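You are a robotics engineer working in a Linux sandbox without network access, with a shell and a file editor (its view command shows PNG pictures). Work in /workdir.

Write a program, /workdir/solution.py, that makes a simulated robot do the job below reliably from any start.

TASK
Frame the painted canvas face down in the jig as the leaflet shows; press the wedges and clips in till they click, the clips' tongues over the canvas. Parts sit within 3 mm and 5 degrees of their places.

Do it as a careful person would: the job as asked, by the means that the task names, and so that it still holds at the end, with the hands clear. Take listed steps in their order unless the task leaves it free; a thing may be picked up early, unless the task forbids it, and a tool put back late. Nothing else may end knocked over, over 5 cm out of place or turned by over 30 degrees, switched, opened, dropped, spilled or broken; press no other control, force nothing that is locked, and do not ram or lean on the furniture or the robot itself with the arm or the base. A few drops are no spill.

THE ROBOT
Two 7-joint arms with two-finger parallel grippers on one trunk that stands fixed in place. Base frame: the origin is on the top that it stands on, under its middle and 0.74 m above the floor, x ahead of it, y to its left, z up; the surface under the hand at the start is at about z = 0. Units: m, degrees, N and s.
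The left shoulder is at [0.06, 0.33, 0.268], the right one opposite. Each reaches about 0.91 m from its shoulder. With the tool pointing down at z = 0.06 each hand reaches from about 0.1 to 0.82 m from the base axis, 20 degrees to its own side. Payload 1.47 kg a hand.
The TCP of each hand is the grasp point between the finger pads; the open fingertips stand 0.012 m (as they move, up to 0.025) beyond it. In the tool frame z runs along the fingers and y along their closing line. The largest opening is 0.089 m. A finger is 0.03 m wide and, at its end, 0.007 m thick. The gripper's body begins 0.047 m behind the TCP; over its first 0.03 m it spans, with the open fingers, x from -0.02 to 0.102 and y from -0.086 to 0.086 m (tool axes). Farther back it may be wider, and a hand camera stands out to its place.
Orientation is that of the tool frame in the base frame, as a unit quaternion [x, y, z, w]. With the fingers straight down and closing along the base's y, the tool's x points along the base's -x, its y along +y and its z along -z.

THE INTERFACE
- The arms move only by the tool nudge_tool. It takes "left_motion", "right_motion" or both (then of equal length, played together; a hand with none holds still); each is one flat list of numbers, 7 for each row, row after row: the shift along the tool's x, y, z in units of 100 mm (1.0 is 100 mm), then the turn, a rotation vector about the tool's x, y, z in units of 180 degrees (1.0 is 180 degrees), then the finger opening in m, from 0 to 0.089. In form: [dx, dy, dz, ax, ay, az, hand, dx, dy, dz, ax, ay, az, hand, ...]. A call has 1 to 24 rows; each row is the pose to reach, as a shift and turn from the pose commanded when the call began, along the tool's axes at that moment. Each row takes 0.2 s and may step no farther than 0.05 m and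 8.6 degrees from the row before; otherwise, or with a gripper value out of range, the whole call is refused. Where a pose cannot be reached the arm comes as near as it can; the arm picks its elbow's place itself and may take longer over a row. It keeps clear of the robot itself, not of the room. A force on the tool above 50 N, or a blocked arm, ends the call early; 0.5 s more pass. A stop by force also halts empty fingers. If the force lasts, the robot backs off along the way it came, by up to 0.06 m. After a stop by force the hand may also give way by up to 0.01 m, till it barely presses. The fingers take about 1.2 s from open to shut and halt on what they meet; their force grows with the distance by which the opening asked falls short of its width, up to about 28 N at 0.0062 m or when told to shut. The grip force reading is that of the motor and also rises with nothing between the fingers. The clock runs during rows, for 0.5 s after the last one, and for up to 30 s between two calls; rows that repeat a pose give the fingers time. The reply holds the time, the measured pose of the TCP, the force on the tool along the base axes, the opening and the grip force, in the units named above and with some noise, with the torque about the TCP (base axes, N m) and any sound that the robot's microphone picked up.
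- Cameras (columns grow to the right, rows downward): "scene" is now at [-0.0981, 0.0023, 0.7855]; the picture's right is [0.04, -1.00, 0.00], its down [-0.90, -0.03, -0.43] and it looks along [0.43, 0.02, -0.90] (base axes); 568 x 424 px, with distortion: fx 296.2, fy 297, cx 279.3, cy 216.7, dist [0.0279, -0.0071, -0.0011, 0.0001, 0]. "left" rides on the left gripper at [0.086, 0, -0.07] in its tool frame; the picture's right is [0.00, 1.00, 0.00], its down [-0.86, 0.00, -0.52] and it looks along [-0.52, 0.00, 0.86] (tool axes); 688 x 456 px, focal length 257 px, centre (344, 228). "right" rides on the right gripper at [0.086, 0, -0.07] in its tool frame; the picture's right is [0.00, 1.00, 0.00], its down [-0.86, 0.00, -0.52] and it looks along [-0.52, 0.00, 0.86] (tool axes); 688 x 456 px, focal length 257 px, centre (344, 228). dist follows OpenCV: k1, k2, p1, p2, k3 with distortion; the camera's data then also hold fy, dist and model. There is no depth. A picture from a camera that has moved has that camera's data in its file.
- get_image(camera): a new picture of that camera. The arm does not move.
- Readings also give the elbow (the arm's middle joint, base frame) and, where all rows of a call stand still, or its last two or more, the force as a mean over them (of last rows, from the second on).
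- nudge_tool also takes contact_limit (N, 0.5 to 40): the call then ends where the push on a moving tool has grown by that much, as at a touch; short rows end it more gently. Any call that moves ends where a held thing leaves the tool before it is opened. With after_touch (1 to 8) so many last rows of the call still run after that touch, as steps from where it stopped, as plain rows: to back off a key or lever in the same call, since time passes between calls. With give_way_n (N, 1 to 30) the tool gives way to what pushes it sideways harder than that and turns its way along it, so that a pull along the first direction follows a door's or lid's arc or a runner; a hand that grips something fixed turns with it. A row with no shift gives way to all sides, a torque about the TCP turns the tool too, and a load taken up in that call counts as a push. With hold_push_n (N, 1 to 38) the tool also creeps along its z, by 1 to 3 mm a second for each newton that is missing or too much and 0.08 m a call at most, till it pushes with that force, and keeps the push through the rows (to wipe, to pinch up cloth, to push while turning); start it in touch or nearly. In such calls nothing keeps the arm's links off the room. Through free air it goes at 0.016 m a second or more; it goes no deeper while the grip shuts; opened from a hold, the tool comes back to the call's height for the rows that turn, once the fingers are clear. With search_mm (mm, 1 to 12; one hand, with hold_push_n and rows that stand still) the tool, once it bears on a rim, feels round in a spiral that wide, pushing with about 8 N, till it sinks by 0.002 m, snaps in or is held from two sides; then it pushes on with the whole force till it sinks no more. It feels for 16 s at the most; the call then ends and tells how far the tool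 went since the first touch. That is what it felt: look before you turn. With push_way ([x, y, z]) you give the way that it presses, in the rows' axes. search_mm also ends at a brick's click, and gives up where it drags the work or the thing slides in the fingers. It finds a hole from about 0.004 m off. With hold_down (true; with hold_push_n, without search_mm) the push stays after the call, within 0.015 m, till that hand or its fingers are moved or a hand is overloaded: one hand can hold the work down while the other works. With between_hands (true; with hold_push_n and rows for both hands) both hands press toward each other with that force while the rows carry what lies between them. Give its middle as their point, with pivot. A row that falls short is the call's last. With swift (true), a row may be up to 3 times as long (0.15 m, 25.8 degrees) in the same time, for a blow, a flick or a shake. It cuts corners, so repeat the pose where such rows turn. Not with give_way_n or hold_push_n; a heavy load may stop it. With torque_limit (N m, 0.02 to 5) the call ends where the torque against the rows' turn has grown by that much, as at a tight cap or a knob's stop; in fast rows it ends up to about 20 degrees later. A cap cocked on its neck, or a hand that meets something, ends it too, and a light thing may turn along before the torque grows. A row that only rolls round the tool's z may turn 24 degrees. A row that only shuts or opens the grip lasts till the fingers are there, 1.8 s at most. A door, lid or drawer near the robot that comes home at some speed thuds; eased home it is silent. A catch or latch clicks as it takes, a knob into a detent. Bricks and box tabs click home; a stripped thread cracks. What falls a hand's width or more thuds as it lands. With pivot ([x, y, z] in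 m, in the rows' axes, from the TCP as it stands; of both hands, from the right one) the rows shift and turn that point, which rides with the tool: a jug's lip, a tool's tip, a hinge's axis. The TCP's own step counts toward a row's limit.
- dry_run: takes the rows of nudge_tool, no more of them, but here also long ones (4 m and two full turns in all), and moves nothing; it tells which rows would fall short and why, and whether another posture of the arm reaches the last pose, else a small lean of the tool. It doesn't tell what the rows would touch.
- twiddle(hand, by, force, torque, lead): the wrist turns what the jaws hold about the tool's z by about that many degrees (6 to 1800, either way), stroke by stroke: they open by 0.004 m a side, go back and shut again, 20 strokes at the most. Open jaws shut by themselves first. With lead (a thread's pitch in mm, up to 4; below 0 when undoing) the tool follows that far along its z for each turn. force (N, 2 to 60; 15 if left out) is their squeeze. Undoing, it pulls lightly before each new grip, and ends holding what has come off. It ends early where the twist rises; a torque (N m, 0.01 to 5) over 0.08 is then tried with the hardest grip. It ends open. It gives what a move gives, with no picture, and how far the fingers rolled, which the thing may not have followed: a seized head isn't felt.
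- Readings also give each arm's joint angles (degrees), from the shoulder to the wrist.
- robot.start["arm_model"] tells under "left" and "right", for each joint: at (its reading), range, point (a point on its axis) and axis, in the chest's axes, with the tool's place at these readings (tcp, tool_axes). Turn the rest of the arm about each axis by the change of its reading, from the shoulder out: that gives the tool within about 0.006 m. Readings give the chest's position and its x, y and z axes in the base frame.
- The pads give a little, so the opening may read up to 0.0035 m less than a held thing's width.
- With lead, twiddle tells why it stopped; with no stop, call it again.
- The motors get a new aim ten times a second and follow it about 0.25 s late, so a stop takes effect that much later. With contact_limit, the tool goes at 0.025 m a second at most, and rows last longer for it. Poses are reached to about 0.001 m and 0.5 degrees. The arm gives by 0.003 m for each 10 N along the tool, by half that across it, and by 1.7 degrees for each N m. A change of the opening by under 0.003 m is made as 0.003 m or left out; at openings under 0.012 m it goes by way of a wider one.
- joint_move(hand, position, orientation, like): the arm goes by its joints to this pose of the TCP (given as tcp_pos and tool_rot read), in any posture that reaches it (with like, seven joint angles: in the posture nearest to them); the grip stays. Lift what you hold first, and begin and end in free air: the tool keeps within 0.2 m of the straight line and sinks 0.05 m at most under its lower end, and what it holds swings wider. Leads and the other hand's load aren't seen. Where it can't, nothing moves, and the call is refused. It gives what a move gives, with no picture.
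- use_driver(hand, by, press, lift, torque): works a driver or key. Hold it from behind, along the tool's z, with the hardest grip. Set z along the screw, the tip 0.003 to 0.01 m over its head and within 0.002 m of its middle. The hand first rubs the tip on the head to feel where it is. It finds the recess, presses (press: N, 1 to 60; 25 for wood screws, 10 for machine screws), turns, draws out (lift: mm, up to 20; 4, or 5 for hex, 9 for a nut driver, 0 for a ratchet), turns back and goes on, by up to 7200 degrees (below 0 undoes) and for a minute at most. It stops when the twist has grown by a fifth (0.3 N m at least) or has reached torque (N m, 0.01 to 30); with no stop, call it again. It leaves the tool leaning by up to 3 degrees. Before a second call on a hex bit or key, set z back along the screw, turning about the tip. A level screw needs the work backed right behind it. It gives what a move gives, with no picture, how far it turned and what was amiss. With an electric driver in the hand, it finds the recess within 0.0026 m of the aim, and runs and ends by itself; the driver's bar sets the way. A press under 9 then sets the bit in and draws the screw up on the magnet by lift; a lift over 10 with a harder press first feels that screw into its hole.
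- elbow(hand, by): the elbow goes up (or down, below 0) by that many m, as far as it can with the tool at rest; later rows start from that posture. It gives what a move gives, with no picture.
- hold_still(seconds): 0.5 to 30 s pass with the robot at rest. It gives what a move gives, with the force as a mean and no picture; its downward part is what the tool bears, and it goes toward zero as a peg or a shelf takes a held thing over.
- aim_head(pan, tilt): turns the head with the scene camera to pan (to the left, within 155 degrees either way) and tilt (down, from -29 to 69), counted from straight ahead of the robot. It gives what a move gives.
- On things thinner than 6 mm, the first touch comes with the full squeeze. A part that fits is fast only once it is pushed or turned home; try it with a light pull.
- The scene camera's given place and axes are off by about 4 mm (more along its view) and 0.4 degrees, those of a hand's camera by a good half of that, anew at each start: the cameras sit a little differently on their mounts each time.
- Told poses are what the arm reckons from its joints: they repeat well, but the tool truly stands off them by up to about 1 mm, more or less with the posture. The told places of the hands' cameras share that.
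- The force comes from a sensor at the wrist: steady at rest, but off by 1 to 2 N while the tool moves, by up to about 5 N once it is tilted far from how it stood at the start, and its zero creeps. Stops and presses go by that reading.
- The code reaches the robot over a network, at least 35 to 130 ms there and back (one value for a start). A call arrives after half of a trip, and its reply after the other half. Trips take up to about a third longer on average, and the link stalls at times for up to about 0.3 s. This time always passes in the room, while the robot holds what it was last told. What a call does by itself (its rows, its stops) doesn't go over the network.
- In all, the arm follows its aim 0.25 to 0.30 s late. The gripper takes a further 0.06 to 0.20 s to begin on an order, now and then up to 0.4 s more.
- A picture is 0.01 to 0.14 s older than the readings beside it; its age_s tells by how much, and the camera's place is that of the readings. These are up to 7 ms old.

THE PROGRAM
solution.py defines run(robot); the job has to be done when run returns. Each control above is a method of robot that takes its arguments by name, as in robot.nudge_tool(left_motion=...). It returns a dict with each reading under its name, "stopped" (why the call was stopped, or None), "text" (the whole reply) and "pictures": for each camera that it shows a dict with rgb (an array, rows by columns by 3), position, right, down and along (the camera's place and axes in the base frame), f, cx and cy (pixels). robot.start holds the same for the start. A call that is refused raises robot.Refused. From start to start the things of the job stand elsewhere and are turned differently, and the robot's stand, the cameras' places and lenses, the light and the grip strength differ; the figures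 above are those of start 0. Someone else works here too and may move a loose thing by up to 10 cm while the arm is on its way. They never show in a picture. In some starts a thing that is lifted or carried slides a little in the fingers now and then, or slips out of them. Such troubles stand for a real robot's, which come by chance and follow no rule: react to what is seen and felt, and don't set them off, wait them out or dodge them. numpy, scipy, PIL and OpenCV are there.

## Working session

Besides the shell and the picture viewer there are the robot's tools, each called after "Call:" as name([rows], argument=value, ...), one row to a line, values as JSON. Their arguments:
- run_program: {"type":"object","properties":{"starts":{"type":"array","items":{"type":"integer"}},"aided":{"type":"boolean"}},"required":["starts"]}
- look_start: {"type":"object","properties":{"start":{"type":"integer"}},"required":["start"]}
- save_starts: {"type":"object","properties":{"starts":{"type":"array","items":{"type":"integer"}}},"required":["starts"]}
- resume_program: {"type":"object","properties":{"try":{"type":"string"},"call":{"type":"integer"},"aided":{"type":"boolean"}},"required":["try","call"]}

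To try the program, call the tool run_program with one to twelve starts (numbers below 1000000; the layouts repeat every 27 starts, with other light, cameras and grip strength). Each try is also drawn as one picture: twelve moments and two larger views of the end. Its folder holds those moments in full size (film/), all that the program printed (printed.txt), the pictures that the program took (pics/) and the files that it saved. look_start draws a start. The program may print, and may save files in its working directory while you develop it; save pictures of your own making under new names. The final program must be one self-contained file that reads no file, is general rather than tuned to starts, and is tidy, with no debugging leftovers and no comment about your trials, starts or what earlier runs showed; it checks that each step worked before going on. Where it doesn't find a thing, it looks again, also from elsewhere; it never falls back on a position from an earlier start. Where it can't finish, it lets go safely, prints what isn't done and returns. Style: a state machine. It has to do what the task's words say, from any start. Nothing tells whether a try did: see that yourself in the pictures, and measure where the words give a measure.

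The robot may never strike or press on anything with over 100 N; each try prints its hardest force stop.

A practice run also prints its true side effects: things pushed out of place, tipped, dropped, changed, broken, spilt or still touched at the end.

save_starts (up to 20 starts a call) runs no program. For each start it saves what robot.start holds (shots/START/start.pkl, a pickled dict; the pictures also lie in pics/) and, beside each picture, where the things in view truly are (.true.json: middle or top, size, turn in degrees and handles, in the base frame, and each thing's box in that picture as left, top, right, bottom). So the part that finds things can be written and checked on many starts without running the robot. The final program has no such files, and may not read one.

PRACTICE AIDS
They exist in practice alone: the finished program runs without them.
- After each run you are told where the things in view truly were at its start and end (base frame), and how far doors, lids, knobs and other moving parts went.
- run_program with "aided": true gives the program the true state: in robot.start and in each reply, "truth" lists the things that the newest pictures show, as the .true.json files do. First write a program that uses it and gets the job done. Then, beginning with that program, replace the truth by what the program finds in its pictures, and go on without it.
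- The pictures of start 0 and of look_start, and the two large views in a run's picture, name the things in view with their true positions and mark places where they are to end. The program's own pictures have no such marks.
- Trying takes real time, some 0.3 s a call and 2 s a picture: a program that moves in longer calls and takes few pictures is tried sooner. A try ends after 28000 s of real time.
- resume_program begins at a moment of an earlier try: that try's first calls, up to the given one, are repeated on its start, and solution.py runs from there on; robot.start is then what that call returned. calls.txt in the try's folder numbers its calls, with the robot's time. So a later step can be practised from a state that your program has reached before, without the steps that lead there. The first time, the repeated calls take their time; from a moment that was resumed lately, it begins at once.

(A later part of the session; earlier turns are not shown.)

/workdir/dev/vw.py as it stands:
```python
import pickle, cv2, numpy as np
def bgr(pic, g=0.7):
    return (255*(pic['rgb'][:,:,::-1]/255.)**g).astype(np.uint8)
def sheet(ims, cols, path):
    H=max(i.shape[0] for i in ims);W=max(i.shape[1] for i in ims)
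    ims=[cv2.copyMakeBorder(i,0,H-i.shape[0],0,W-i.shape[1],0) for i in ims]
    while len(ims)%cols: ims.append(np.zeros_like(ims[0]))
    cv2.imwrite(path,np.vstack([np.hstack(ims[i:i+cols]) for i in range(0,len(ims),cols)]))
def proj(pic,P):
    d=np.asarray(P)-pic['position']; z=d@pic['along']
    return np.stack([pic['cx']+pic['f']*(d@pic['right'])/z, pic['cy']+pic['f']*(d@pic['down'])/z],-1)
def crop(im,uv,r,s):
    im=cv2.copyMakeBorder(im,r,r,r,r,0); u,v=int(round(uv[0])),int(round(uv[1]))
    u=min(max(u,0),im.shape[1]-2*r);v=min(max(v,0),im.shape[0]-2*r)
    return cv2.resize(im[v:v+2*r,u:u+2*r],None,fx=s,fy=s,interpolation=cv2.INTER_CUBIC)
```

```bash
cd /workdir; cat dev/meas.py dev/m_def.py; cat solution.py
```

```text
import pickle, cv2, numpy as np
from scipy.spatial import ConvexHull
from scipy.spatial.transform import Rotation as Rot
from scipy.optimize import least_squares
from vw import *
np.set_printoptions(precision=3,suppress=True,linewidth=160)
def prism(o,z0,z1,top=None,T=None):
    o=np.array(o,float);n=len(o);t=o if top is None else np.array(top,float)
    V=np.r_[np.c_[o,np.full(n,z0)],np.c_[t,np.full(n,z1)]]
    if T is not None: V=V@T[:3,:3].T+T[:3,3]
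    E=[e for i in range(n) for e in ((i,(i+1)%n),(n+i,n+(i+1)%n),(i,n+i))]
    return V,np.array(E)
def box(x0,x1,y0,y1,z0,z1,T=None): return prism([(x0,y0),(x1,y0),(x1,y1),(x0,y1)],z0,z1,T=T)
def rz(a,x=0,y=0,z=0):
    T=np.eye(4);T[:3,:3]=Rot.from_euler('z',a,degrees=True).as_matrix();T[:3,3]=x,y,z;return T
def ring(x,y,z,r,n=16):
    a=np.arange(n+1)*2*np.pi/n;P=np.c_[x+r*np.cos(a),y+r*np.sin(a),np.full(n+1,z)];return np.stack([P[:-1],P[1:]],1)
def edges(sol,dec): return np.concatenate([V[E] for V,E in sol]+list(dec))
def planes(sol): return [ConvexHull(V).equations for V,E in sol]
def inside(pl,P,eps=0): return np.any([((P@q[:,:3].T+q[:,3])<=eps).all(-1) for q in pl],0)
def sample(sol,dec,step):
    E=edges(sol,dec);ns=sum(len(e) for _,e in sol);idx=[];fr=[]
    for i,(a,b) in enumerate(E):
        n=max(1,int(np.linalg.norm(b-a)/step)); idx+=[i]*n; fr+=list((np.arange(n)+.5)/n)
    idx=np.array(idx);fr=np.array(fr);P=E[idx,0]+fr[:,None]*(E[idx,1]-E[idx,0]);D=E[idx,1]-E[idx,0];D/=np.linalg.norm(D,axis=1)[:,None]
    a=np.cross(D,[.31,.53,.79]);a/=np.linalg.norm(a,axis=1)[:,None];b=np.cross(D,a);t=(np.arange(36)+.37)*np.pi/18
    occ=inside(planes(sol),P[:,None]+0.1*(np.cos(t)[:,None]*a[:,None]+np.sin(t)[:,None]*b[:,None])).sum(1)
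    k=((np.abs(occ-18)>1)&(occ<35))|(idx>=ns)
    return idx[k],fr[k]
def hidden(pl,P,c):
    d=c-P;L=np.linalg.norm(d,axis=1);d=d/L[:,None];h=np.zeros(len(P),bool)
    for q in pl:
        num=-(P@q[:,:3].T+q[:,3]+0.03);den=d@q[:,:3].T;t=num/np.where(np.abs(den)<1e-9,1e-9,den)
        lo=np.where(den<0,t,0).max(1);hi=np.where(den>=0,t,1e9).min(1);h|=np.minimum(hi,L)>lo
    return h
def toolmask(w):
    m=np.zeros((456,688),np.uint8);m[412:]=1
    for s in (-1,1):
        cv2.fillPoly(m,[np.array([(344+s*x,y) for x,y in ((98,268),(130,268),(215,360),(320,440),(320,456),(120,456),(88,320))])],1)
    return m
class View:
    def __init__(s,l):
        p=l['pic'];s.pic=p;s.hand=l['hand'];s.R0=Rot.from_matrix(np.c_[p['right'],p['down'],p['along']]).as_matrix();s.c0=p['position']*1000
        s.img=cv2.GaussianBlur(np.sqrt(p['rgb'].astype(np.float32)+4),(0,0),0.6);s.mask=toolmask(0);s.tcp=np.array(l['last'][s.hand+'_tcp_pos'])*1000
    def cam(s,k): return s.c0+s.R0@k[:3], s.R0@Rot.from_rotvec(np.radians(k[3:6])).as_matrix()
def pr(cam,P):
    q=(P-cam[0])@cam[1];return np.c_[343.5+257.1*q[:,0]/q[:,2],227.5+257.1*q[:,1]/q[:,2]],q[:,2]
def search(img,uv,n,reach):
    if not len(uv): return np.zeros(0),np.zeros(0)
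    s=np.arange(-reach-1,reach+1.01,0.5);t=np.c_[-n[:,1],n[:,0]];pro=0
    for k in (-1.5,0,1.5):
        q=(uv+k*t)[:,None]+s[None,:,None]*n[:,None];pro=pro+cv2.remap(img,q[...,0].astype(np.float32),q[...,1].astype(np.float32),cv2.INTER_LINEAR,borderMode=cv2.BORDER_REPLICATE)/3
    g=np.linalg.norm(pro[:,2:]-pro[:,:-2],axis=2);s=s[1:-1]
    pk=(g[:,1:-1]>=g[:,:-2])&(g[:,1:-1]>g[:,2:]);sc=pk*np.sqrt(g[:,1:-1])*np.exp(-.5*(s[1:-1]/(0.7*reach))**2);i=sc.argmax(1)+1;r=np.arange(len(uv))
    a,b,c=g[r,i-1],g[r,i],g[r,i+1];return s[i]+0.25*np.clip((a-c)/np.minimum(a-2*b+c,-1e-6),-1,1),b*(sc.max(1)>0)
def fit(model,par,free,views,cal,freecal=False,reaches=(8,6,4,3,2,2),step=2.0,shift=0,minh=-1):
    par=dict(par);cal={k:v.copy() for k,v in cal.items()};sh=np.zeros((len(views),3));hands=sorted({v.hand for v in views}) if freecal else []
    def unpack(x):
        p=dict(par);p.update(zip(free,x));c=dict(cal);o=len(free)
        for h in hands: c[h]=x[o:o+6];o+=6
        return p,c,(x[o:].reshape(-1,3) if shift else sh)
    def cam(v,c,s): a=v.cam(c[v.hand]);return a[0]+s,a[1]
    for reach in reaches:
        sol,dec=model(par);idx,fr=sample(sol,dec,step);E=edges(sol,dec);P=E[idx,0]+fr[:,None]*(E[idx,1]-E[idx,0]);D=E[idx,1]-E[idx,0];pl=planes(sol);obs=[]
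        for v,s in zip(views,sh):
            c=cam(v,cal,s);uv,z=pr(c,P);t=pr(c,P+D*1e-3)[0]-uv;t/=np.linalg.norm(t,axis=1)[:,None]+1e-12
            k=(z>20)&(uv>4).all(1)&(uv<[684,452]).all(1)&~hidden(pl,P,c[0])&(P[:,2]>minh);k[k]=v.mask[uv[k,1].astype(int),uv[k,0].astype(int)]==0
            n=np.c_[-t[k,1],t[k,0]];off,g=search(v.img,uv[k],n,reach);obs.append((k,uv[k]+off[:,None]*n,n,np.clip((g-0.15)/0.8,0,1)))
        def res(x):
            p,c,s=unpack(x);E=edges(*model(p));P=E[idx,0]+fr[:,None]*(E[idx,1]-E[idx,0]);r=[]
            for v,si,(k,q,n,w) in zip(views,s,obs): r.append(((pr(cam(v,c,si),P[k])[0]-q)*n).sum(1)*w)
            return np.concatenate(r+([s.ravel()/shift*0.3] if shift else [])+[(x[:len(free)]-x0[:len(free)])*0.05])
        x0=np.concatenate([[par[f] for f in free]]+[cal[h] for h in hands]+([sh.ravel()] if shift else []))
        r=least_squares(res,x0,loss='cauchy',f_scale=reach/6,max_nfev=8,diff_step=None);par,cal,sh=unpack(r.x)
    print('med',np.median(np.abs(r.fun[r.fun!=0])).round(3),{k:round(float(par[k]),2) for k in free},{h:cal[h] for h in hands})
    ims=[]
    sol,dec=model(par);idx,fr=sample(sol,dec,step/2);E=edges(sol,dec);P=E[idx,0]+fr[:,None]*(E[idx,1]-E[idx,0]);pl=planes(sol)
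    for v,s in zip(views,sh):
        c=cam(v,cal,s);uv,z=pr(c,P);k=(z>20)&~hidden(pl,P,c[0])&(uv>0).all(1)&(uv<[688,456]).all(1);uv=uv[k]
        if len(uv)<2: ims.append(np.zeros((9,9,3),np.uint8));continue
        lo=np.maximum(uv.min(0)-8,0).astype(int);hi=np.minimum(uv.max(0)+8,[688,456]).astype(int);sc=min(560/(hi-lo)[0],420/(hi-lo)[1])
        im=cv2.resize(bgr(v.pic,0.55)[lo[1]:hi[1],lo[0]:hi[0]],None,fx=sc,fy=sc,interpolation=cv2.INTER_CUBIC)
        for q in (uv-lo+.5)*sc: im[min(int(q[1]),im.shape[0]-1),min(int(q[0]),im.shape[1]-1)]=(255,255,0)
        ims.append(im)
    return par,cal,sh,ims
L=pickle.load(open('/workdir/runs/005_start1/log.pkl','rb'))
def V(ids): return [View(L[i]) for i in ids]
from meas import *
def jig(p):
    T=rz(p['a'],p['x'],p['y']);sol=[box(-p['h'],p['h'],-p['h'],p['h'],0,p['t'],T)]
    X=np.eye(4)[:,[0,2,1,3]]
    for k in range(4):
        for s in (-1,1): sol.append(prism([(p['i'],p['t']),(p['o'],p['t']),(p['o'],p['z']),(p['i2'],p['z']),(p['i'],p['z2'])],min(s*p['s0'],s*p['s1']),max(s*p['s0'],s*p['s1']),T=T@rz(90*k)@X))
    return sol,[]
def mold(p):
    T=rz(p['a'],p['x'],p['y']);h=p['h'];C=np.array([h,0]);m=np.array([-1,1])/2**.5;n=np.array([-1,-1])/2**.5
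    A=C+(p['s']-p['na'])*m;B=C+(p['s']-p['nb'])*m+p['d']*n;Cc=C+(p['s']+p['nb'])*m+p['d']*n;D=C+(p['s']+p['na'])*m;f=np.array([-1,1])
    tr=lambda w:[(h,0),(h-w,w),(w-h,w),(-h,0)];I=np.array([h-p['wt'],p['wt']]);F=np.array([B[0],0])
    sol=[prism(tr(p['w']),0,p['lip'],T=T),prism(tr(p['wt']),p['lip'],p['pz'],T=T)]
    for o in ([C,A,B,F],[C*f,A*f,B*f,F*f],[F,B,Cc,Cc*f,B*f,F*f],[Cc,D,I,I*f,D*f,Cc*f]): sol.append(prism(o,p['pz'],p['z'],T=T))
    c=T@[0,p['hy'],0,1]
    return sol,[ring(c[0],c[1],p['z'],p['r1']),ring(c[0],c[1],p['z']-1,p['r2'])]
def wedge(p):
    T=rz(p['a'],p['x'],p['y'])
    return [prism([(0,-p['na']),(s*p['l'],-p['nb']),(s*p['l'],p['nb']),(0,p['na'])],0,p['z'],T=T) for s in (-1,1)],[]
def clip(p):
    X=np.eye(4);X[:3,:3]=Rot.from_euler('x',p['sg']*90,degrees=True).as_matrix();T=rz(p['a'],p['x'],p['y'],p['w']/2)@X
    o=lambda r:[(r*np.cos(t),r*np.sin(t)) for t in (np.arange(4))*np.pi/2+p['ph']]
    return [box(-p['b0'],p['b1'],-p['w']/2,p['w']/2,0,p['h'],T),box(p['b1'],p['tl'],-p['w']/2,p['w']/2,p['t0'],p['t1'],T),prism(o(p['r']),-p['pl'],0,T=T),prism(o(p['r0']),-p['pe'],-p['pl'],o(p['r']),T=T)],[]
def canv(p):
    T=rz(p['a'],p['x'],p['y']);h=p['h'];i=p['i'];b=p['b']
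    sol=[box(-h,h,-h,h,4,p['f'],T)]+[prism([(h,-h),(h,h),(i,i),(i,-i)],p['f'],p['z'],T=T@rz(90*k)) for k in range(4)]
    P=np.array([(b,b,p['z']),(-b,b,p['z']),(-b,-b,p['z']),(b,-b,p['z']),(b,b,p['z'])])@T[:3,:3].T+T[:3,3]
    return sol,[np.stack([P[:-1],P[1:]],1)]
def block(p):
    T=rz(p['a'],p['x'],p['y']);cs=[T@[x,0,0,1] for x in (-p['h2'],-p['h1'],p['h1'],p['h2'])]
    return [box(-p['l'],p['l'],-p['w'],p['w'],0,p['z'],T)],[ring(c[0],c[1],p['z']-dz,r) for c in cs for dz,r in((0,p['r1']),(1,p['r2']))]
import numpy as np, cv2, pickle, math
from scipy.spatial.transform import Rotation as Rot

def down(yaw=0.0, pitch=0.0, roll=0.0):
    "tool straight down; yaw about base z; pitch>0 tips the fingers away from the camera side (forward)"
    R0 = np.diag([-1.0, 1.0, -1.0])
    return Rot.from_euler('z', yaw, degrees=True).as_matrix() @ Rot.from_euler('y', -pitch, degrees=True).as_matrix() @ Rot.from_euler('x', roll, degrees=True).as_matrix() @ R0

class Hand:
    def __init__(s, robot, name):
        s.robot, s.name = robot, name
        s.last = robot.start
        s.sync(); s.open = s.last[name + '_grip_width']
        s.open = min(0.089, s.open)
    def sync(s):
        s.p = np.array(s.last[s.name + '_tcp_pos'], float)
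        s.R = Rot.from_quat(s.last[s.name + '_tool_rot']).as_matrix()
    def go(s, p=None, R=None, opening=None, step=0.045, hold=0, verbose=True, **kw):
        p = s.p if p is None else np.array(p, float); R = s.R if R is None else R
        o = s.open if opening is None else opening
        while True:
            d = s.R.T @ (p - s.p); rv = Rot.from_matrix(s.R.T @ R).as_rotvec()
            n = max(1, int(np.ceil(max(np.linalg.norm(d) / step, np.degrees(np.linalg.norm(rv)) / 8.3))))
            m = min(n, 24 - hold)
            rows = []
            for i in list(range(1, m + 1)) + [m] * hold:
                rows += list(d * i / n * 10) + list(rv * i / n / np.pi) + [o]
            s.last = s.robot.nudge_tool(**{s.name + '_motion': [float(x) for x in rows]}, **kw)
            s.p = s.p + s.R @ d * m / n; s.R = s.R @ Rot.from_rotvec(rv * m / n).as_matrix(); s.open = o
            if verbose: s.report()
            if s.last['stopped']:
                s.sync(); return s.last
            if m == n: return s.last
    def report(s):
        r = s.last; n = s.name
        print(n, 't', r['t'], 'cmd', np.round(s.p, 4), 'pos', r[n + '_tcp_pos'], 'F', r[n + '_ft_force'], 'w', r[n + '_grip_width'], r[n + '_gripper_force'], 'q', r[n + '_joint angles'], 'stop', r['stopped'], r.get('sound'), list(r['pictures']))
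    def look(s):
        return s.robot.get_image(camera=s.name)
LOG=[]
def snap(h, tag):
    r = h.look(); pic = r['pictures'][h.name]
    LOG.append(dict(tag=tag, hand=h.name, pic=pic, last={k: v for k, v in h.last.items() if k not in ('pictures',)}, cmd=(h.p.copy(), h.R.copy()), keys=list(r.keys())))
    pickle.dump(LOG, open('log.pkl', 'wb'))
CAM = np.array([0.086, 0, -0.07])
def goto(h, p, yaw, pitch=0, **kw):
    y0 = getattr(h, 'yaw', 0.0); p0 = h.p.copy(); pt0 = getattr(h, 'pitch', 0.0); p = np.array(p, float)
    n = max(1, int(np.ceil(abs(yaw - y0) / 120)))
    for i in range(1, n + 1):
        r = h.go(p0 + (p - p0) * i / n, down(y0 + (yaw - y0) * i / n, pt0 + (pitch - pt0) * i / n), hold=1, **kw)
    h.yaw, h.pitch = yaw, pitch
    return r
def view(h, tag, target, yaw, pitch, back, z):
    "camera stands `back` behind the target (along the heading), TCP at height z"
    R = down(yaw, pitch); c = R @ CAM; hd = np.array([np.cos(np.radians(yaw)), np.sin(np.radians(yaw))])
    p = np.r_[np.array(target) - back * hd - c[:2], z]
    goto(h, p, yaw, pitch); snap(h, tag)

def run(robot):
    L, R = Hand(robot, 'left'), Hand(robot, 'right')
    J = (0.32, -0.10)
    goto(L, [0.40, 0.36, 0.25], 30)
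    goto(R, [0.32, -0.10, 0.2], 0)
    for yaw in (0, -90, -180, -270):
        goto(R, [0.32, -0.10, 0.16], yaw); snap(R, 'jigyaw')
    for yaw in (-270, -180, -90, 0):
        goto(R, [0.32, -0.10, 0.07], yaw); snap(R, 'jigyaw')
    view(R, 'jigtop', J, 0, -31, -0.03, 0.12)
    view(R, 'jigtop', J, -90, -31, -0.03, 0.12)
    view(R, 'jigside', (0.43, -0.04), -90, 15, 0.05, 0.06)
    view(R, 'jigside', (0.43, -0.04), -180, 0, 0.04, 0.05)
    view(R, 'mold', (0.37, -0.283), -180, 0, 0.02, 0.045)
    view(R, 'mold', (0.37, -0.283), -135, 0, 0.06, 0.045)
    view(R, 'mold', (0.37, -0.283), -90, 0, 0.06, 0.045)
    view(R, 'mold', (0.37, -0.283), -90, 0, 0.0, 0.045)
    view(R, 'mold', (0.276, -0.286), -90, 0, 0.0, 0.045)
    view(R, 'mold', (0.276, -0.286), -90, 0, 0.05, 0.075)
    view(R, 'mold', (0.32, -0.286), -270, 0, 0.05, 0.075)
    goto(R, [0.33, -0.40, 0.12], -180)
    view(R, 'canvas', (0.24, -0.494), -180, 0, 0.13, 0.06)
    view(R, 'canvas', (0.24, -0.494), -180, -20, 0.03, 0.09)
    view(R, 'canvas', (0.28, -0.52), -270, 0, 0.08, 0.08)
    view(R, 'canvas', (0.28, -0.52), -120, 0, 0.08, 0.08)
    goto(R, [0.42, -0.52, 0.08], -180)
    for o in (0.089, 0.07, 0.05, 0.036, 0.024, 0.016, 0.012, 0.0):
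        R.go([0.42, -0.52, 0.08], opening=o, hold=4); snap(R, 'fingers')
        R.go([0.42, -0.52, 0.03])
        r = R.go([0.42, -0.52, 0.0], contact_limit=3, step=0.002); print(r['text'][:300])
        print('TOUCH', o, r['right_tcp_pos'], r['right_grip_width'], r['right_ft_force'])
        r = robot.hold_still(seconds=0.5); print('REST', r['right_tcp_pos'], r['right_ft_force'])
        R.go([0.42, -0.52, 0.08])
    R.go([0.42, -0.52, 0.2], opening=0.089)
    goto(L, [0.32, 0.0, 0.2], 0)
    for yaw in (0, 90, 180, 270):
        goto(L, [0.32, -0.10, 0.16], yaw); snap(L, 'jigyaw')
    for yaw in (270, 180, 90, 0):
        goto(L, [0.32, -0.10, 0.07], yaw); snap(L, 'jigyaw')
    for yaw, pitch, back in ((0, 0, 0.0), (45, 10, 0.05), (120, 10, 0.05), (180, 0, 0.0), (200, 10, 0.06), (280, 10, 0.03)):
        view(L, 'wedge', (0.378, 0.133), yaw, pitch, back, 0.04)
    goto(L, [0.40, 0.40, 0.08], 280)
    for yaw, pitch, back in ((290, 10, 0.05), (240, 10, 0.05), (180, 0, 0.0), (150, 10, 0.08), (90, 0, 0.0), (60, 10, 0.05)):
        view(L, 'clip', (0.336, 0.426), yaw, pitch, back, 0.04)
    view(L, 'block', (0.375, 0.32), 90, 0, 0.0, 0.04)
    view(L, 'block', (0.375, 0.32), 90, 0, 0.06, 0.08)
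    goto(L, [0.45, 0.45, 0.08], 180)
    for o in (0.089, 0.05, 0.036, 0.016, 0.0):
        L.go(opening=o, hold=4); snap(L, 'fingers')
    rows = [0, 0, -1, 0, 0, 0, 0.05, 1, 0, -1, 0, 0, 0.5, 0.05, 3, 0, 0, 0, 0, 1.2, 0.05]
    r = robot.dry_run(left_motion=rows); print(r)
    r = robot.joint_move(hand='left', position=[0.4, 0.4, 0.25], orientation=[0, 1, 0, 0], like=[-11, -20, 0, 120, 0, 80, 168]); print(r['text'])
```

View /workdir/start0/pics/000_scene.png

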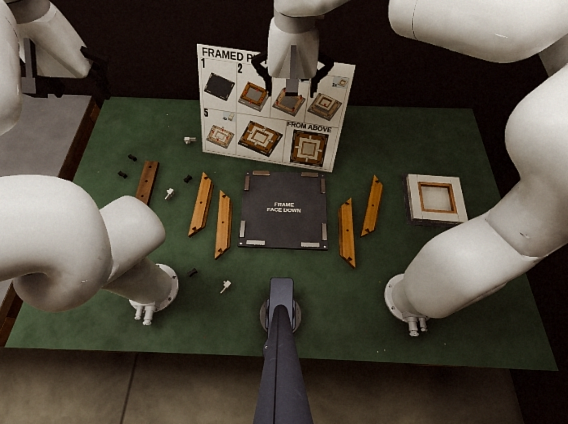

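```bash
cd /workdir; ls shots/1 shots/1/pics; cat shots/1/pics/000_scene.true.json | head -c 3000; echo; python3 -c "
import pickle
s=pickle.load(open('shots/1/start.pkl','rb'))
for k,v in s.items():
    if k=='pictures': print({c:{kk:(vv if kk!='rgb' else vv.shape) for kk,vv in p.items()} for c,p in v.items()})
    elif k=='text': print(v[:1500])
    else: print(k,v)
"; ls pics; cat runs/005_start1/printed.txt | tail -30 | cut -c1-900
```

```text
shots/1:
pics
start.pkl

shots/1/pics:
000_left.json
000_left.png
000_left.true.json
000_right.json
000_right.png
000_right.true.json
000_scene.json
000_scene.png
000_scene.true.json
{"time_s": 0.0, "things": [{"name": "frame molding", "centre": [0.212, 0.088, 0.009], "size": [0.214, 0.037, 0.017], "yaw": 0.0, "tilt": 0, "foot_top_z": [0.0, 0.017], "box": [232, 211, 248, 270]}, {"name": "frame molding", "centre": [0.409, 0.188, 0.009], "size": [0.214, 0.037, 0.017], "yaw": 179.0, "tilt": 0, "foot_top_z": [0.0, 0.017], "box": [202, 171, 215, 222]}, {"name": "frame molding", "centre": [0.276, -0.286, 0.009], "size": [0.214, 0.037, 0.017], "yaw": 3.0, "tilt": 0, "foot_top_z": [0.0, 0.017], "box": [329, 182, 356, 235]}, {"name": "frame molding", "centre": [0.346, -0.353, 0.009], "size": [0.214, 0.037, 0.017], "yaw": 0.0, "tilt": 0, "foot_top_z": [0.0, 0.017], "box": [342, 165, 367, 214]}, {"name": "painted canvas", "centre": [0.24, -0.494, 0.013], "size": [0.152, 0.152, 0.017], "yaw": -83.0, "tilt": 180, "foot_top_z": [0.004, 0.021], "box": [370, 185, 426, 226]}, {"name": "corner wedge", "centre": [0.192, 0.263, 0.008], "size": [0.024, 0.024, 0.015], "yaw": 98.0, "tilt": 0, "foot_top_z": [0.0, 0.015], "box": [184, 250, 191, 258]}, {"name": "canvas clip", "centre": [0.336, 0.426, 0.008], "size": [0.016, 0.036, 0.02], "yaw": 147.0,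 "tilt": 90, "foot_top_z": [0.0, 0.016], "box": [134, 217, 147, 226]}, {"name": "corner wedge", "centre": [0.378, 0.133, 0.008], "size": [0.024, 0.024, 0.015], "yaw": -77.0, "tilt": 0, "foot_top_z": [0.0, 0.015], "box": [220, 196, 227, 204]}, {"name": "canvas clip", "centre": [0.347, 0.252, 0.008], "size": [0.016, 0.036, 0.02], "yaw": 7.0, "tilt": 90, "foot_top_z": [0.0, 0.016], "box": [188, 208, 197, 217]}, {"name": "corner wedge", "centre": [0.385, 0.06, 0.008], "size": [0.024, 0.024, 0.015], "yaw": -54.0, "tilt": 0, "foot_top_z": [0.0, 0.015], "box": [241, 192, 245, 200]}, {"name": "canvas clip", "centre": [0.562, 0.207, 0.008], "size": [0.016, 0.036, 0.02], "yaw": 125.0, "tilt": 90, "foot_top_z": [0.0, 0.016], "box": [197, 160, 207, 165]}, {"name": "corner wedge", "centre": [0.514, 0.249, 0.008], "size": [0.024, 0.024, 0.015], "yaw": 14.0, "tilt": 0, "foot_top_z": [0.0, 0.015], "box": [188, 172, 195, 178]}, {"name": "canvas clip", "centre": [0.268, 0.259, 0.008], "size": [0.016, 0.036, 0.02], "yaw": 9.0, "tilt": 90, "foot_top_z": [0.0, 0.016], "box": [186, 227, 195, 238]}, {"name": "clip block", "centre": [0.35, 0.32, 0.007], "size": [0.04, 0.2, 0.014], "yaw": -90.0, "tilt": 0, "foot_top_z": [0.0, 0.014], "box": [164, 190, 179, 242]}, {"name": "framing leaflet", "centre": [0.618, -0.095, 0.133], "size": [0.42, 0.193, 0.265], "yaw": -90.0, "tilt": 0, "foot_top_z": [0.0, 0.265], "box": [207, 75, 332, 170]}]}
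stopped None
t: 0.0
left_tcp_pos: [0.439, 0.2605, 0.2986]
left_tool_rot: [0.001, 1.0, 0.0, 0.002]
left_ft_force: [0.0, 0.0, 0.0]
left_ft_torque: [0.0, 0.0, 0.0]
left_grip_width: 0.0888
left_gripper_force: 0.1
left_joint angles: [71.4, -30.8, -48.7, 122.8, -23.1, 79.4, -148.7]
left_elbow: [0.059, 0.456, 0.5371]
right_tcp_pos: [0.3765, -0.1086, 0.2933]
right_tool_rot: [0.001, 1.0, 0.001, -0.001]
right_ft_force: [0.0, 0.0, 0.0]
right_ft_torque: [0.0, 0.0, 0.0]
right_grip_width: 0.0888
right_gripper_force: 0.1
right_joint angles: [47.6, -18.3, -11.0, 124.4, -3.4, 73.6, -141.8]
right_elbow: [0.0379, -0.3689, 0.5621]
chest position: [-0.0, 0.0, 0.268]
chest axes: [[1.0, -0.0002, 0.0], [0.0002, 1.0, 0.0], [0.0, 0.0, 1.0]]
head pan, tilt: [-9.4, 63.8]
t 0.0
left_tcp_pos [0.439, 0.2605, 0.2986]
left_tool_rot [0.001, 1.0, 0.0, 0.002]
left_ft_force [0.0, 0.0, 0.0]
left_ft_torque [0.0, 0.0, 0.0]
left_grip_width 0.0888
left_gripper_force 0.1
left_joint angles [71.4, -30.8, -48.7, 122.8, -23.1, 79.4, -148.7]
left_elbow [0.059, 0.456, 0.5371]
right_tcp_pos [0.3765, -0.1086, 0.2933]
right_tool_rot [0.001, 1.0, 0.001, -0.001]
right_ft_force [0.0, 0.0, 0.0]
right_ft_torque [0.0, 0.0, 0.0]
right_grip_width 0.0888
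right_gripper_force 0.1
right_joint angles [47.6, -18.3, -11.0, 124.4, -3.4, 73.6, -141.8]
right_elbow [0.0379, -0.3689, 0.5621]
chest position [-0.0, 0.0, 0.268]
chest axes [[1.0, -0.0002, 0.0], [0.0002, 1.0, 0.0], [0.0, 0.0, 1.0]]
head pan, tilt [-9.4, 63.8]
{'scene': {'position': array([-0.0982, -0.0102,  0.7861]), 'right': array([-0.1636, -0.9865,  0.    ]), 'down': array([-0.8855,  0.1469, -0.4408]), 'along': array([ 0.4349, -0.0721, -0.8976]), 'f': 241.3, 'cx': 279.3, 'cy': 216.7, 'fy': 242.0, 'dist': array([ 0.0279, -0.0071, -0.0011,  0.0001,  0.    ]), 'model': 'radial', 'age_s': 0.039, 'rgb': (424, 568, 3)}, 'right': {'position': array([ 0.2913, -0.1096,  0.3635]), 'right': array([1.0e-04, 1.0e+00, 3.7e-03]), 'down': array([ 0.8564, -0.0021,  0.5164]), 'along': array([ 0.5164,  0.0031, -0.8564]), 'f': 257.1, 'cx': 344.0, 'cy': 228.0, 'age_s': 0.048, 'rgb': (456, 688, 3)}, 'left': {'position': array([0.3533, 0.2605, 0.3708]), 'right': array([1.e-04, 1.e+00, 8.e-04]), 'down': array([ 8.544e-01, -5.000e-04,  5.197e-01]), 'along': array([ 5.197e-01,  7.000e-04, -8.544e-01]), 'f': 257.1, 'cx': 344.0, 'cy': 228.0, 'age_s': 0.016, 'rgb': (456, 688, 3)}}
arm_model {'left': {'at': [71.37, -30.77, -48.75, 122.8, -23.1, 79.37, -148.67], 'range': [[-175.0, 175.0], [-116.0, 118.0], [-175.0, 175.0], [-3.0, 181.0], [-175.0, 175.0], [-95.0, 178.0], [-175.0, 175.0]], 'point': [[0.06, 0.33, 0.0], [0.06, 0.33, 0.0], [0.0121, 0.472, 0.2518], [0.059, 0.4565, 0.2695], [0.3734, 0.3002, 0.2773], [0.3734, 0.3002, 0.2773], [0.4386, 0.2606, 0.1805]], 'axis': [[0.0, 0.0, -1.0], [0.9476, 0.3195, 0.0], [0.1635, -0.4848, -0.8592], [0.4185, 0.8228, -0.3846], [-0.8395, 0.512, 0.1819], [0.5209, 0.8536, 0.0013], [-0.003, 0.0003, 1.0]], 'slides': [False, False, False, False, False, False, False],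 'tcp': [0.439, 0.2606, 0.0308], 'tool_axes': [[-1.0, 0.001, -0.003], [0.001, 1.0, -0.0003], [0.003, -0.0003, -1.0]]}, 'right': {'at': [47.61, -18.33, -11.02, 124.41, -3.43, 73.6, -141.84], 'range': [[-175.0, 175.0], [-116.0, 118.0], [-175.0, 175.0], [-3.0, 181.0], [-175.0, 175.0], [-95.0, 178.0], [-175.0, 175.0]], 'point': [[0.06, -0.33, 0.0], [0.06, -0.33, 0.0], [-0.0021, -0.3981, 0.2782], [0.0383, -0.3687, 0.2944], [0.3169, -0.1561, 0.2721], [0.3169, -0.1561, 0.2721], [0.3766, -0.109, 0.1751]], 'axis': [[0.0, 0.0, 1.0], [-0.7385, 0.6742, 0.0], [-0.2121, -0.2323, 0.9492], [-0.6025, 0.7958, 0.0602], [0.7546, 0.5926, -0.2817], [-0.617, 0.787, 0.0027], [-0.0011, 0.0025, -1.0]], 'slides': [False, False, False, False, False, False, False], 'tcp': [0.3764, -0.1086, 0.0253], 'tool_axes': [[-1.0, 0.001, 0.0011], [0.001, 1.0, 0.0025], [-0.0011, 0.0025, -1.0]]}}
m1.png
m2.png
left t 187.3 cmd [0.3594 0.4666 0.04  ] pos [0.3597, 0.4658, 0.0403] F [0.1, 0.2, 0.3] w 0.0888 0.1 q [56.0, -49.5, -86.9, 156.9, -81.0, 54.4, -85.9] stop None None []
left t 189.1 cmd [0.375 0.406 0.04 ] pos [0.3749, 0.4055, 0.04] F [-0.1, 0.0, 0.0] w 0.0888 0.2 q [68.1, -48.2, -89.2, 152.8, -67.0, 54.1, -56.5] stop None None []
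left t 190.6 cmd [0.375 0.346 0.08 ] pos [0.3741, 0.3453, 0.0797] F [0.1, 0.3, 0.0] w 0.0888 0.0 q [69.8, -48.7, -76.6, 154.4, -58.8, 58.8, -49.9] stop None None []
left t 193.9 cmd [0.45 0.45 0.08] pos [0.4505, 0.4497, 0.0793] F [-0.2, 0.1, -0.3] w 0.0888 0.1 q [79.8, -29.6, -96.9, 138.0, -41.8, 46.8, 13.6] stop None None []
left t 195.6 cmd [0.45 0.45 0.08] pos [0.4503, 0.4497, 0.0793] F [-0.1, 0.1, -0.2] w 0.0888 0.0 q [79.7, -29.6, -96.8, 138.0, -41.9, 46.8, 13.5] stop None None []
left t 198.0 cmd [0.45 0.45 0.08] pos [0.4503, 0.4497, 0.0792] F [-0.2, -0.1, -0.3] w 0.0501 0.0 q [79.7, -29.6, -96.9, 138.0, -41.9, 46.8, 13.5] stop None None []
left t 200.3 cmd [0.45 0.45 0.08] pos [0.4503, 0.4497, 0.0792] F [-0.1, 0.0, -0.2] w 0.0361 0.0 q [79.7, -29.6, -96.9, 138.0, -41.9, 46.8, 13.5] stop None None []
left t 202.5 cmd [0.45 0.45 0.08] pos [0.4503, 0.4496, 0.0791] F [-0.2, 0.1, -0.3] w 0.016 0.2 q [79.8, -29.6, -96.9, 138.0, -41.9, 46.8, 13.5] stop None None []
left t 204.8 cmd [0.45 0.45 0.08] pos [0.4503, 0.4496, 0.0791] F [-0.1, 0.0, -0.3] w 0.0 22.3 q [79.8, -29.6, -96.9, 138.0, -41.9, 46.8, 13.6] stop None None []
{'stopped': None, 'text': 'left hand would fall short: row 3 (row 3: joint 7 at its end (1 is at the shoulder); short by 0.039 m and 22.0 degrees; another posture of the arm reaches the last pose)', 'left hand would fall short': 'row 3 (row 3: joint 7 at its end (1 is at the shoulder); short by 0.039 m and 22.0 degrees; another posture of the arm reaches the last pose)', 'pictures': {}}
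t: 209.0
left_tcp_pos: [0.3999, 0.3994, 0.2501]
left_tool_rot: [-0.002, 1.0, 0.003, -0.001]
left_ft_force: [0.0, 0.1, 0.0]
left_ft_torque: [0.0, 0.02, -0.02]
left_grip_width: 0.0
left_gripper_force: 22.2
left_joint angles: [-27.9, -25.7, 14.3, 137.1, 6.3, 68.0, 162.9]
left_elbow: [-0.0049, 0.2807, 0.5541]
right_tcp_pos: [0.42, -0.5199, 0.2]
right_tool_rot: [1.0, 0.002, 0.001, 0.002]
right_ft_force: [0.2, 0.3, -0.6]
right_ft_torque: [-0.04, 0.02, -0.01]
right_grip_width: 0.0888
right_gripper_force: 0.0
right_joint angles: [47.3, -30.1, -67.5, 131.1, -31.0, 64.8, -3.0]
right_elbow: [0.0079, -0.458, 0.5321]
chest position: [-0.0, 0.0, 0.268]
chest axes: [[1.0, 0.0, 0.0], [0.0, 1.0, 0.0], [0.0, 0.0, 1.0]]
head pan, tilt: [-9.4, 63.8]
```

```bash
cd /workdir; ls runs/005_start1 runs/005_start1/pics | head -30; head -20 runs/005_start1/calls.txt | cut -c1-300; cat runs/005_start1/printed.txt | grep -n -i -A3 "TOUCH" | head -40 | cut -c1-600
```

```text
runs/005_start1:
calls.txt
film
film.png
log.pkl
pics
printed.txt
solution.py

runs/005_start1/pics:
000_left.json
000_left.png
000_right.json
000_right.png
000_scene.json
000_scene.png
004_right.json
004_right.png
007_right.json
007_right.png
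009_right.json
009_right.png
012_right.json
012_right.png
014_right.json
014_right.png
016_right.json
016_right.png
019_right.json
019_right.png
1 1.6 s nudge_tool
2 3.1 s nudge_tool
3 4.1 s nudge_tool
4 4.3 s get_image
5 7.3 s nudge_tool
6 7.5 s get_image
7 10.5 s nudge_tool
8 10.7 s get_image
9 13.8 s nudge_tool
10 13.9 s get_image
11 15.4 s nudge_tool
12 15.5 s get_image
13 18.6 s nudge_tool
14 18.7 s get_image
15 21.8 s nudge_tool
16 22.0 s get_image
17 25.1 s nudge_tool
18 25.2 s get_image
19 26.9 s nudge_tool
20 27.2 s get_image
42:TOUCH 0.089 [0.4204, -0.5199, 0.0117] 0.0888 [-0.2, 0.2, 0.3]
43-REST [0.4204, -0.5199, 0.0117] [0.0, 0.1, 0.2]
44-right t 79.9 cmd [ 0.42 -0.52  0.08] pos [0.4203, -0.5196, 0.08] F [0.2, 0.1, -0.2] w 0.0888 0.1 q [68.0, -31.2, -95.7, 138.3, -44.1, 47.6, 4.2] stop None None []
45-right t 81.9 cmd [ 0.42 -0.52  0.08] pos [0.4202, -0.5196, 0.0798] F [0.0, 0.1, -0.4] w 0.07 0.0 q [68.1, -31.3, -95.8, 138.2, -44.1, 47.7, 4.2] stop None None []
--
57:TOUCH 0.07 [0.4198, -0.5202, 0.0182] 0.07 [-0.1, 0.0, 0.7]
58-REST [0.4198, -0.5202, 0.0183] [0.0, -0.1, 0.5]
59-right t 87.7 cmd [ 0.42 -0.52  0.08] pos [0.42, -0.5198, 0.08] F [-0.1, 0.3, -0.4] w 0.07 0.1 q [68.0, -30.3, -96.0, 138.4, -43.1, 46.9, 3.5] stop None None []
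60-right t 89.7 cmd [ 0.42 -0.52  0.08] pos [0.42, -0.5197, 0.0798] F [-0.2, 0.3, -0.4] w 0.0501 0.0 q [68.2, -30.3, -96.1, 138.4, -43.1, 47.0, 3.5] stop None None []
--
72:TOUCH 0.05 [0.42, -0.5199, 0.0224] 0.0501 [0.0, 0.0, 0.5]
73-REST [0.42, -0.5199, 0.0225] [0.3, -0.1, 0.4]
74-right t 95.0 cmd [ 0.42 -0.52  0.08] pos [0.4204, -0.5193, 0.0798] F [-0.3, 0.1, -0.5] w 0.0501 0.1 q [68.2, -29.3, -96.2, 138.6, -42.1, 46.3, 2.9] stop None None []
75-right t 97.0 cmd [ 0.42 -0.52  0.08] pos [0.4204, -0.5193, 0.0796] F [-0.3, 0.3, -0.5] w 0.0361 0.1 q [68.4, -29.4, -96.3, 138.5, -42.2, 46.4, 2.9] stop None None []
--
87:TOUCH 0.036 [0.4197, -0.52, 0.0241] 0.0361 [-0.3, 0.4, 0.1]
88-REST [0.4197, -0.52, 0.0241] [0.0, 0.3, 0.0]
89-right t 102.0 cmd [ 0.42 -0.52  0.08] pos [0.4198, -0.5197, 0.0795] F [-0.2, 0.3, -0.5] w 0.0361 0.0 q [68.3, -28.4, -96.5, 138.7, -41.3, 45.7, 2.2] stop None None []
90-right t 104.0 cmd [ 0.42 -0.52  0.08] pos [0.42, -0.5197, 0.0793] F [-0.1, 0.3, -0.3] w 0.0241 0.0 q [68.5, -28.5, -96.6, 138.7, -41.2, 45.7, 2.2] stop None None []
--
102:TOUCH 0.024 [0.4204, -0.5201, 0.0247] 0.0241 [0.2, -0.1, 0.2]
103-REST [0.4203, -0.5199, 0.0247] [0.2, -0.1, 0.2]
104-right t 109.1 cmd [ 0.42 -0.52  0.08] pos [0.4203, -0.5193, 0.0802] F [-0.1, 0.5, -0.2] w 0.0241 0.0 q [68.4, -27.5, -96.5, 138.9, -40.2, 45.2, 1.5] stop None None []
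105-right t 111.2 cmd [ 0.42 -0.52  0.08] pos [0.4204, -0.5192, 0.0801] F [0.0, 0.6, -0.4] w 0.016 0.0 q [68.5, -27.6, -96.6, 138.8, -40.2, 45.3, 1.5] stop None None []
--
117:TOUCH 0.016 [0.4199, -0.5197, 0.0247] 0.016 [0.1, 0.4, 0.1]
118-REST [0.4198, -0.5198, 0.0247] [0.2, 0.6, 0.1]
119-right t 116.2 cmd [ 0.42 -0.52  0.08] pos [0.4198, -0.52, 0.0797] F [-0.2, 0.6, -0.2] w 0.016 0.1 q [68.5, -26.7, -96.9, 139.0, -39.4, 44.6, 0.8] stop None None []
120-right t 117.9 cmd [ 0.42 -0.52  0.08] pos [0.42, -0.52, 0.0796] F [-0.3, 0.4, -0.2] w 0.012 0.0 q [68.7, -26.7, -97.0, 138.9, -39.4, 44.7, 0.8] stop None None []
--
132:TOUCH 0.012 [0.4206, -0.5199, 0.0248] 0.012 [-0.2, 0.6, -0.2]
133-REST [0.4205, -0.5199, 0.0248] [-0.1, 0.5, -0.3]
134-right t 122.9 cmd [ 0.42 -0.52  0.08] pos [0.4193, -0.5201, 0.0795] F [-0.1, 0.5, -0.1] w 0.012 0.0 q [68.6, -25.9, -97.0, 139.2, -38.4, 44.1, 0.1] stop None None []
135-right t 125.0 cmd [ 0.42 -0.52  0.08] pos [0.4193, -0.5205, 0.0797] F [-0.1, 0.4, -0.3] w 0.0 22.7 q [68.5, -25.9, -97.0, 139.1, -38.4, 44.2, 0.0] stop None None []
--
147:TOUCH 0.0 [0.4198, -0.5204, 0.0239] 0.0 [0.0, 0.5, 0.2]
148-REST [0.4197, -0.5202, 0.0239] [0.0, 0.5, 0.0]
149-right t 130.1 cmd [ 0.42 -0.52  0.08] pos [0.4199, -0.5202, 0.0796] F [0.0, 0.3, -0.5] w 0.0 22.4 q [68.8, -25.0, -97.3, 139.3, -37.5, 43.6, -0.6] stop None None []
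150-right t 131.3 cmd [ 0.42 -0.52  0.2 ] pos [0.42, -0.5195, 0.1997] F [-0.4, 0.1, -0.3] w 0.0753 0.1 q [47.3, -30.4, -67.5, 131.2, -31.3, 64.7, -2.8] stop None None []
```

```bash
cd /workdir/dev; python3 -c "
from vw import *
L=pickle.load(open('/workdir/runs/005_start1/log.pkl','rb'))
sheet([bgr(L[i]['pic']) for i in (0,8,14,20,41,47)],2,'/workdir/pics/m1.png')
s=pickle.load(open('/workdir/shots/0/start.pkl','rb'))
ims=[]
for k in (0,4,19,22):
    s=pickle.load(open('/workdir/shots/%d/start.pkl'%k,'rb'))
    ims+= [bgr(s['pictures'][c]) for c in ('left','right')]
sheet(ims,2,'/workdir/pics/m2.png')
"
```

```text
(no output)
```

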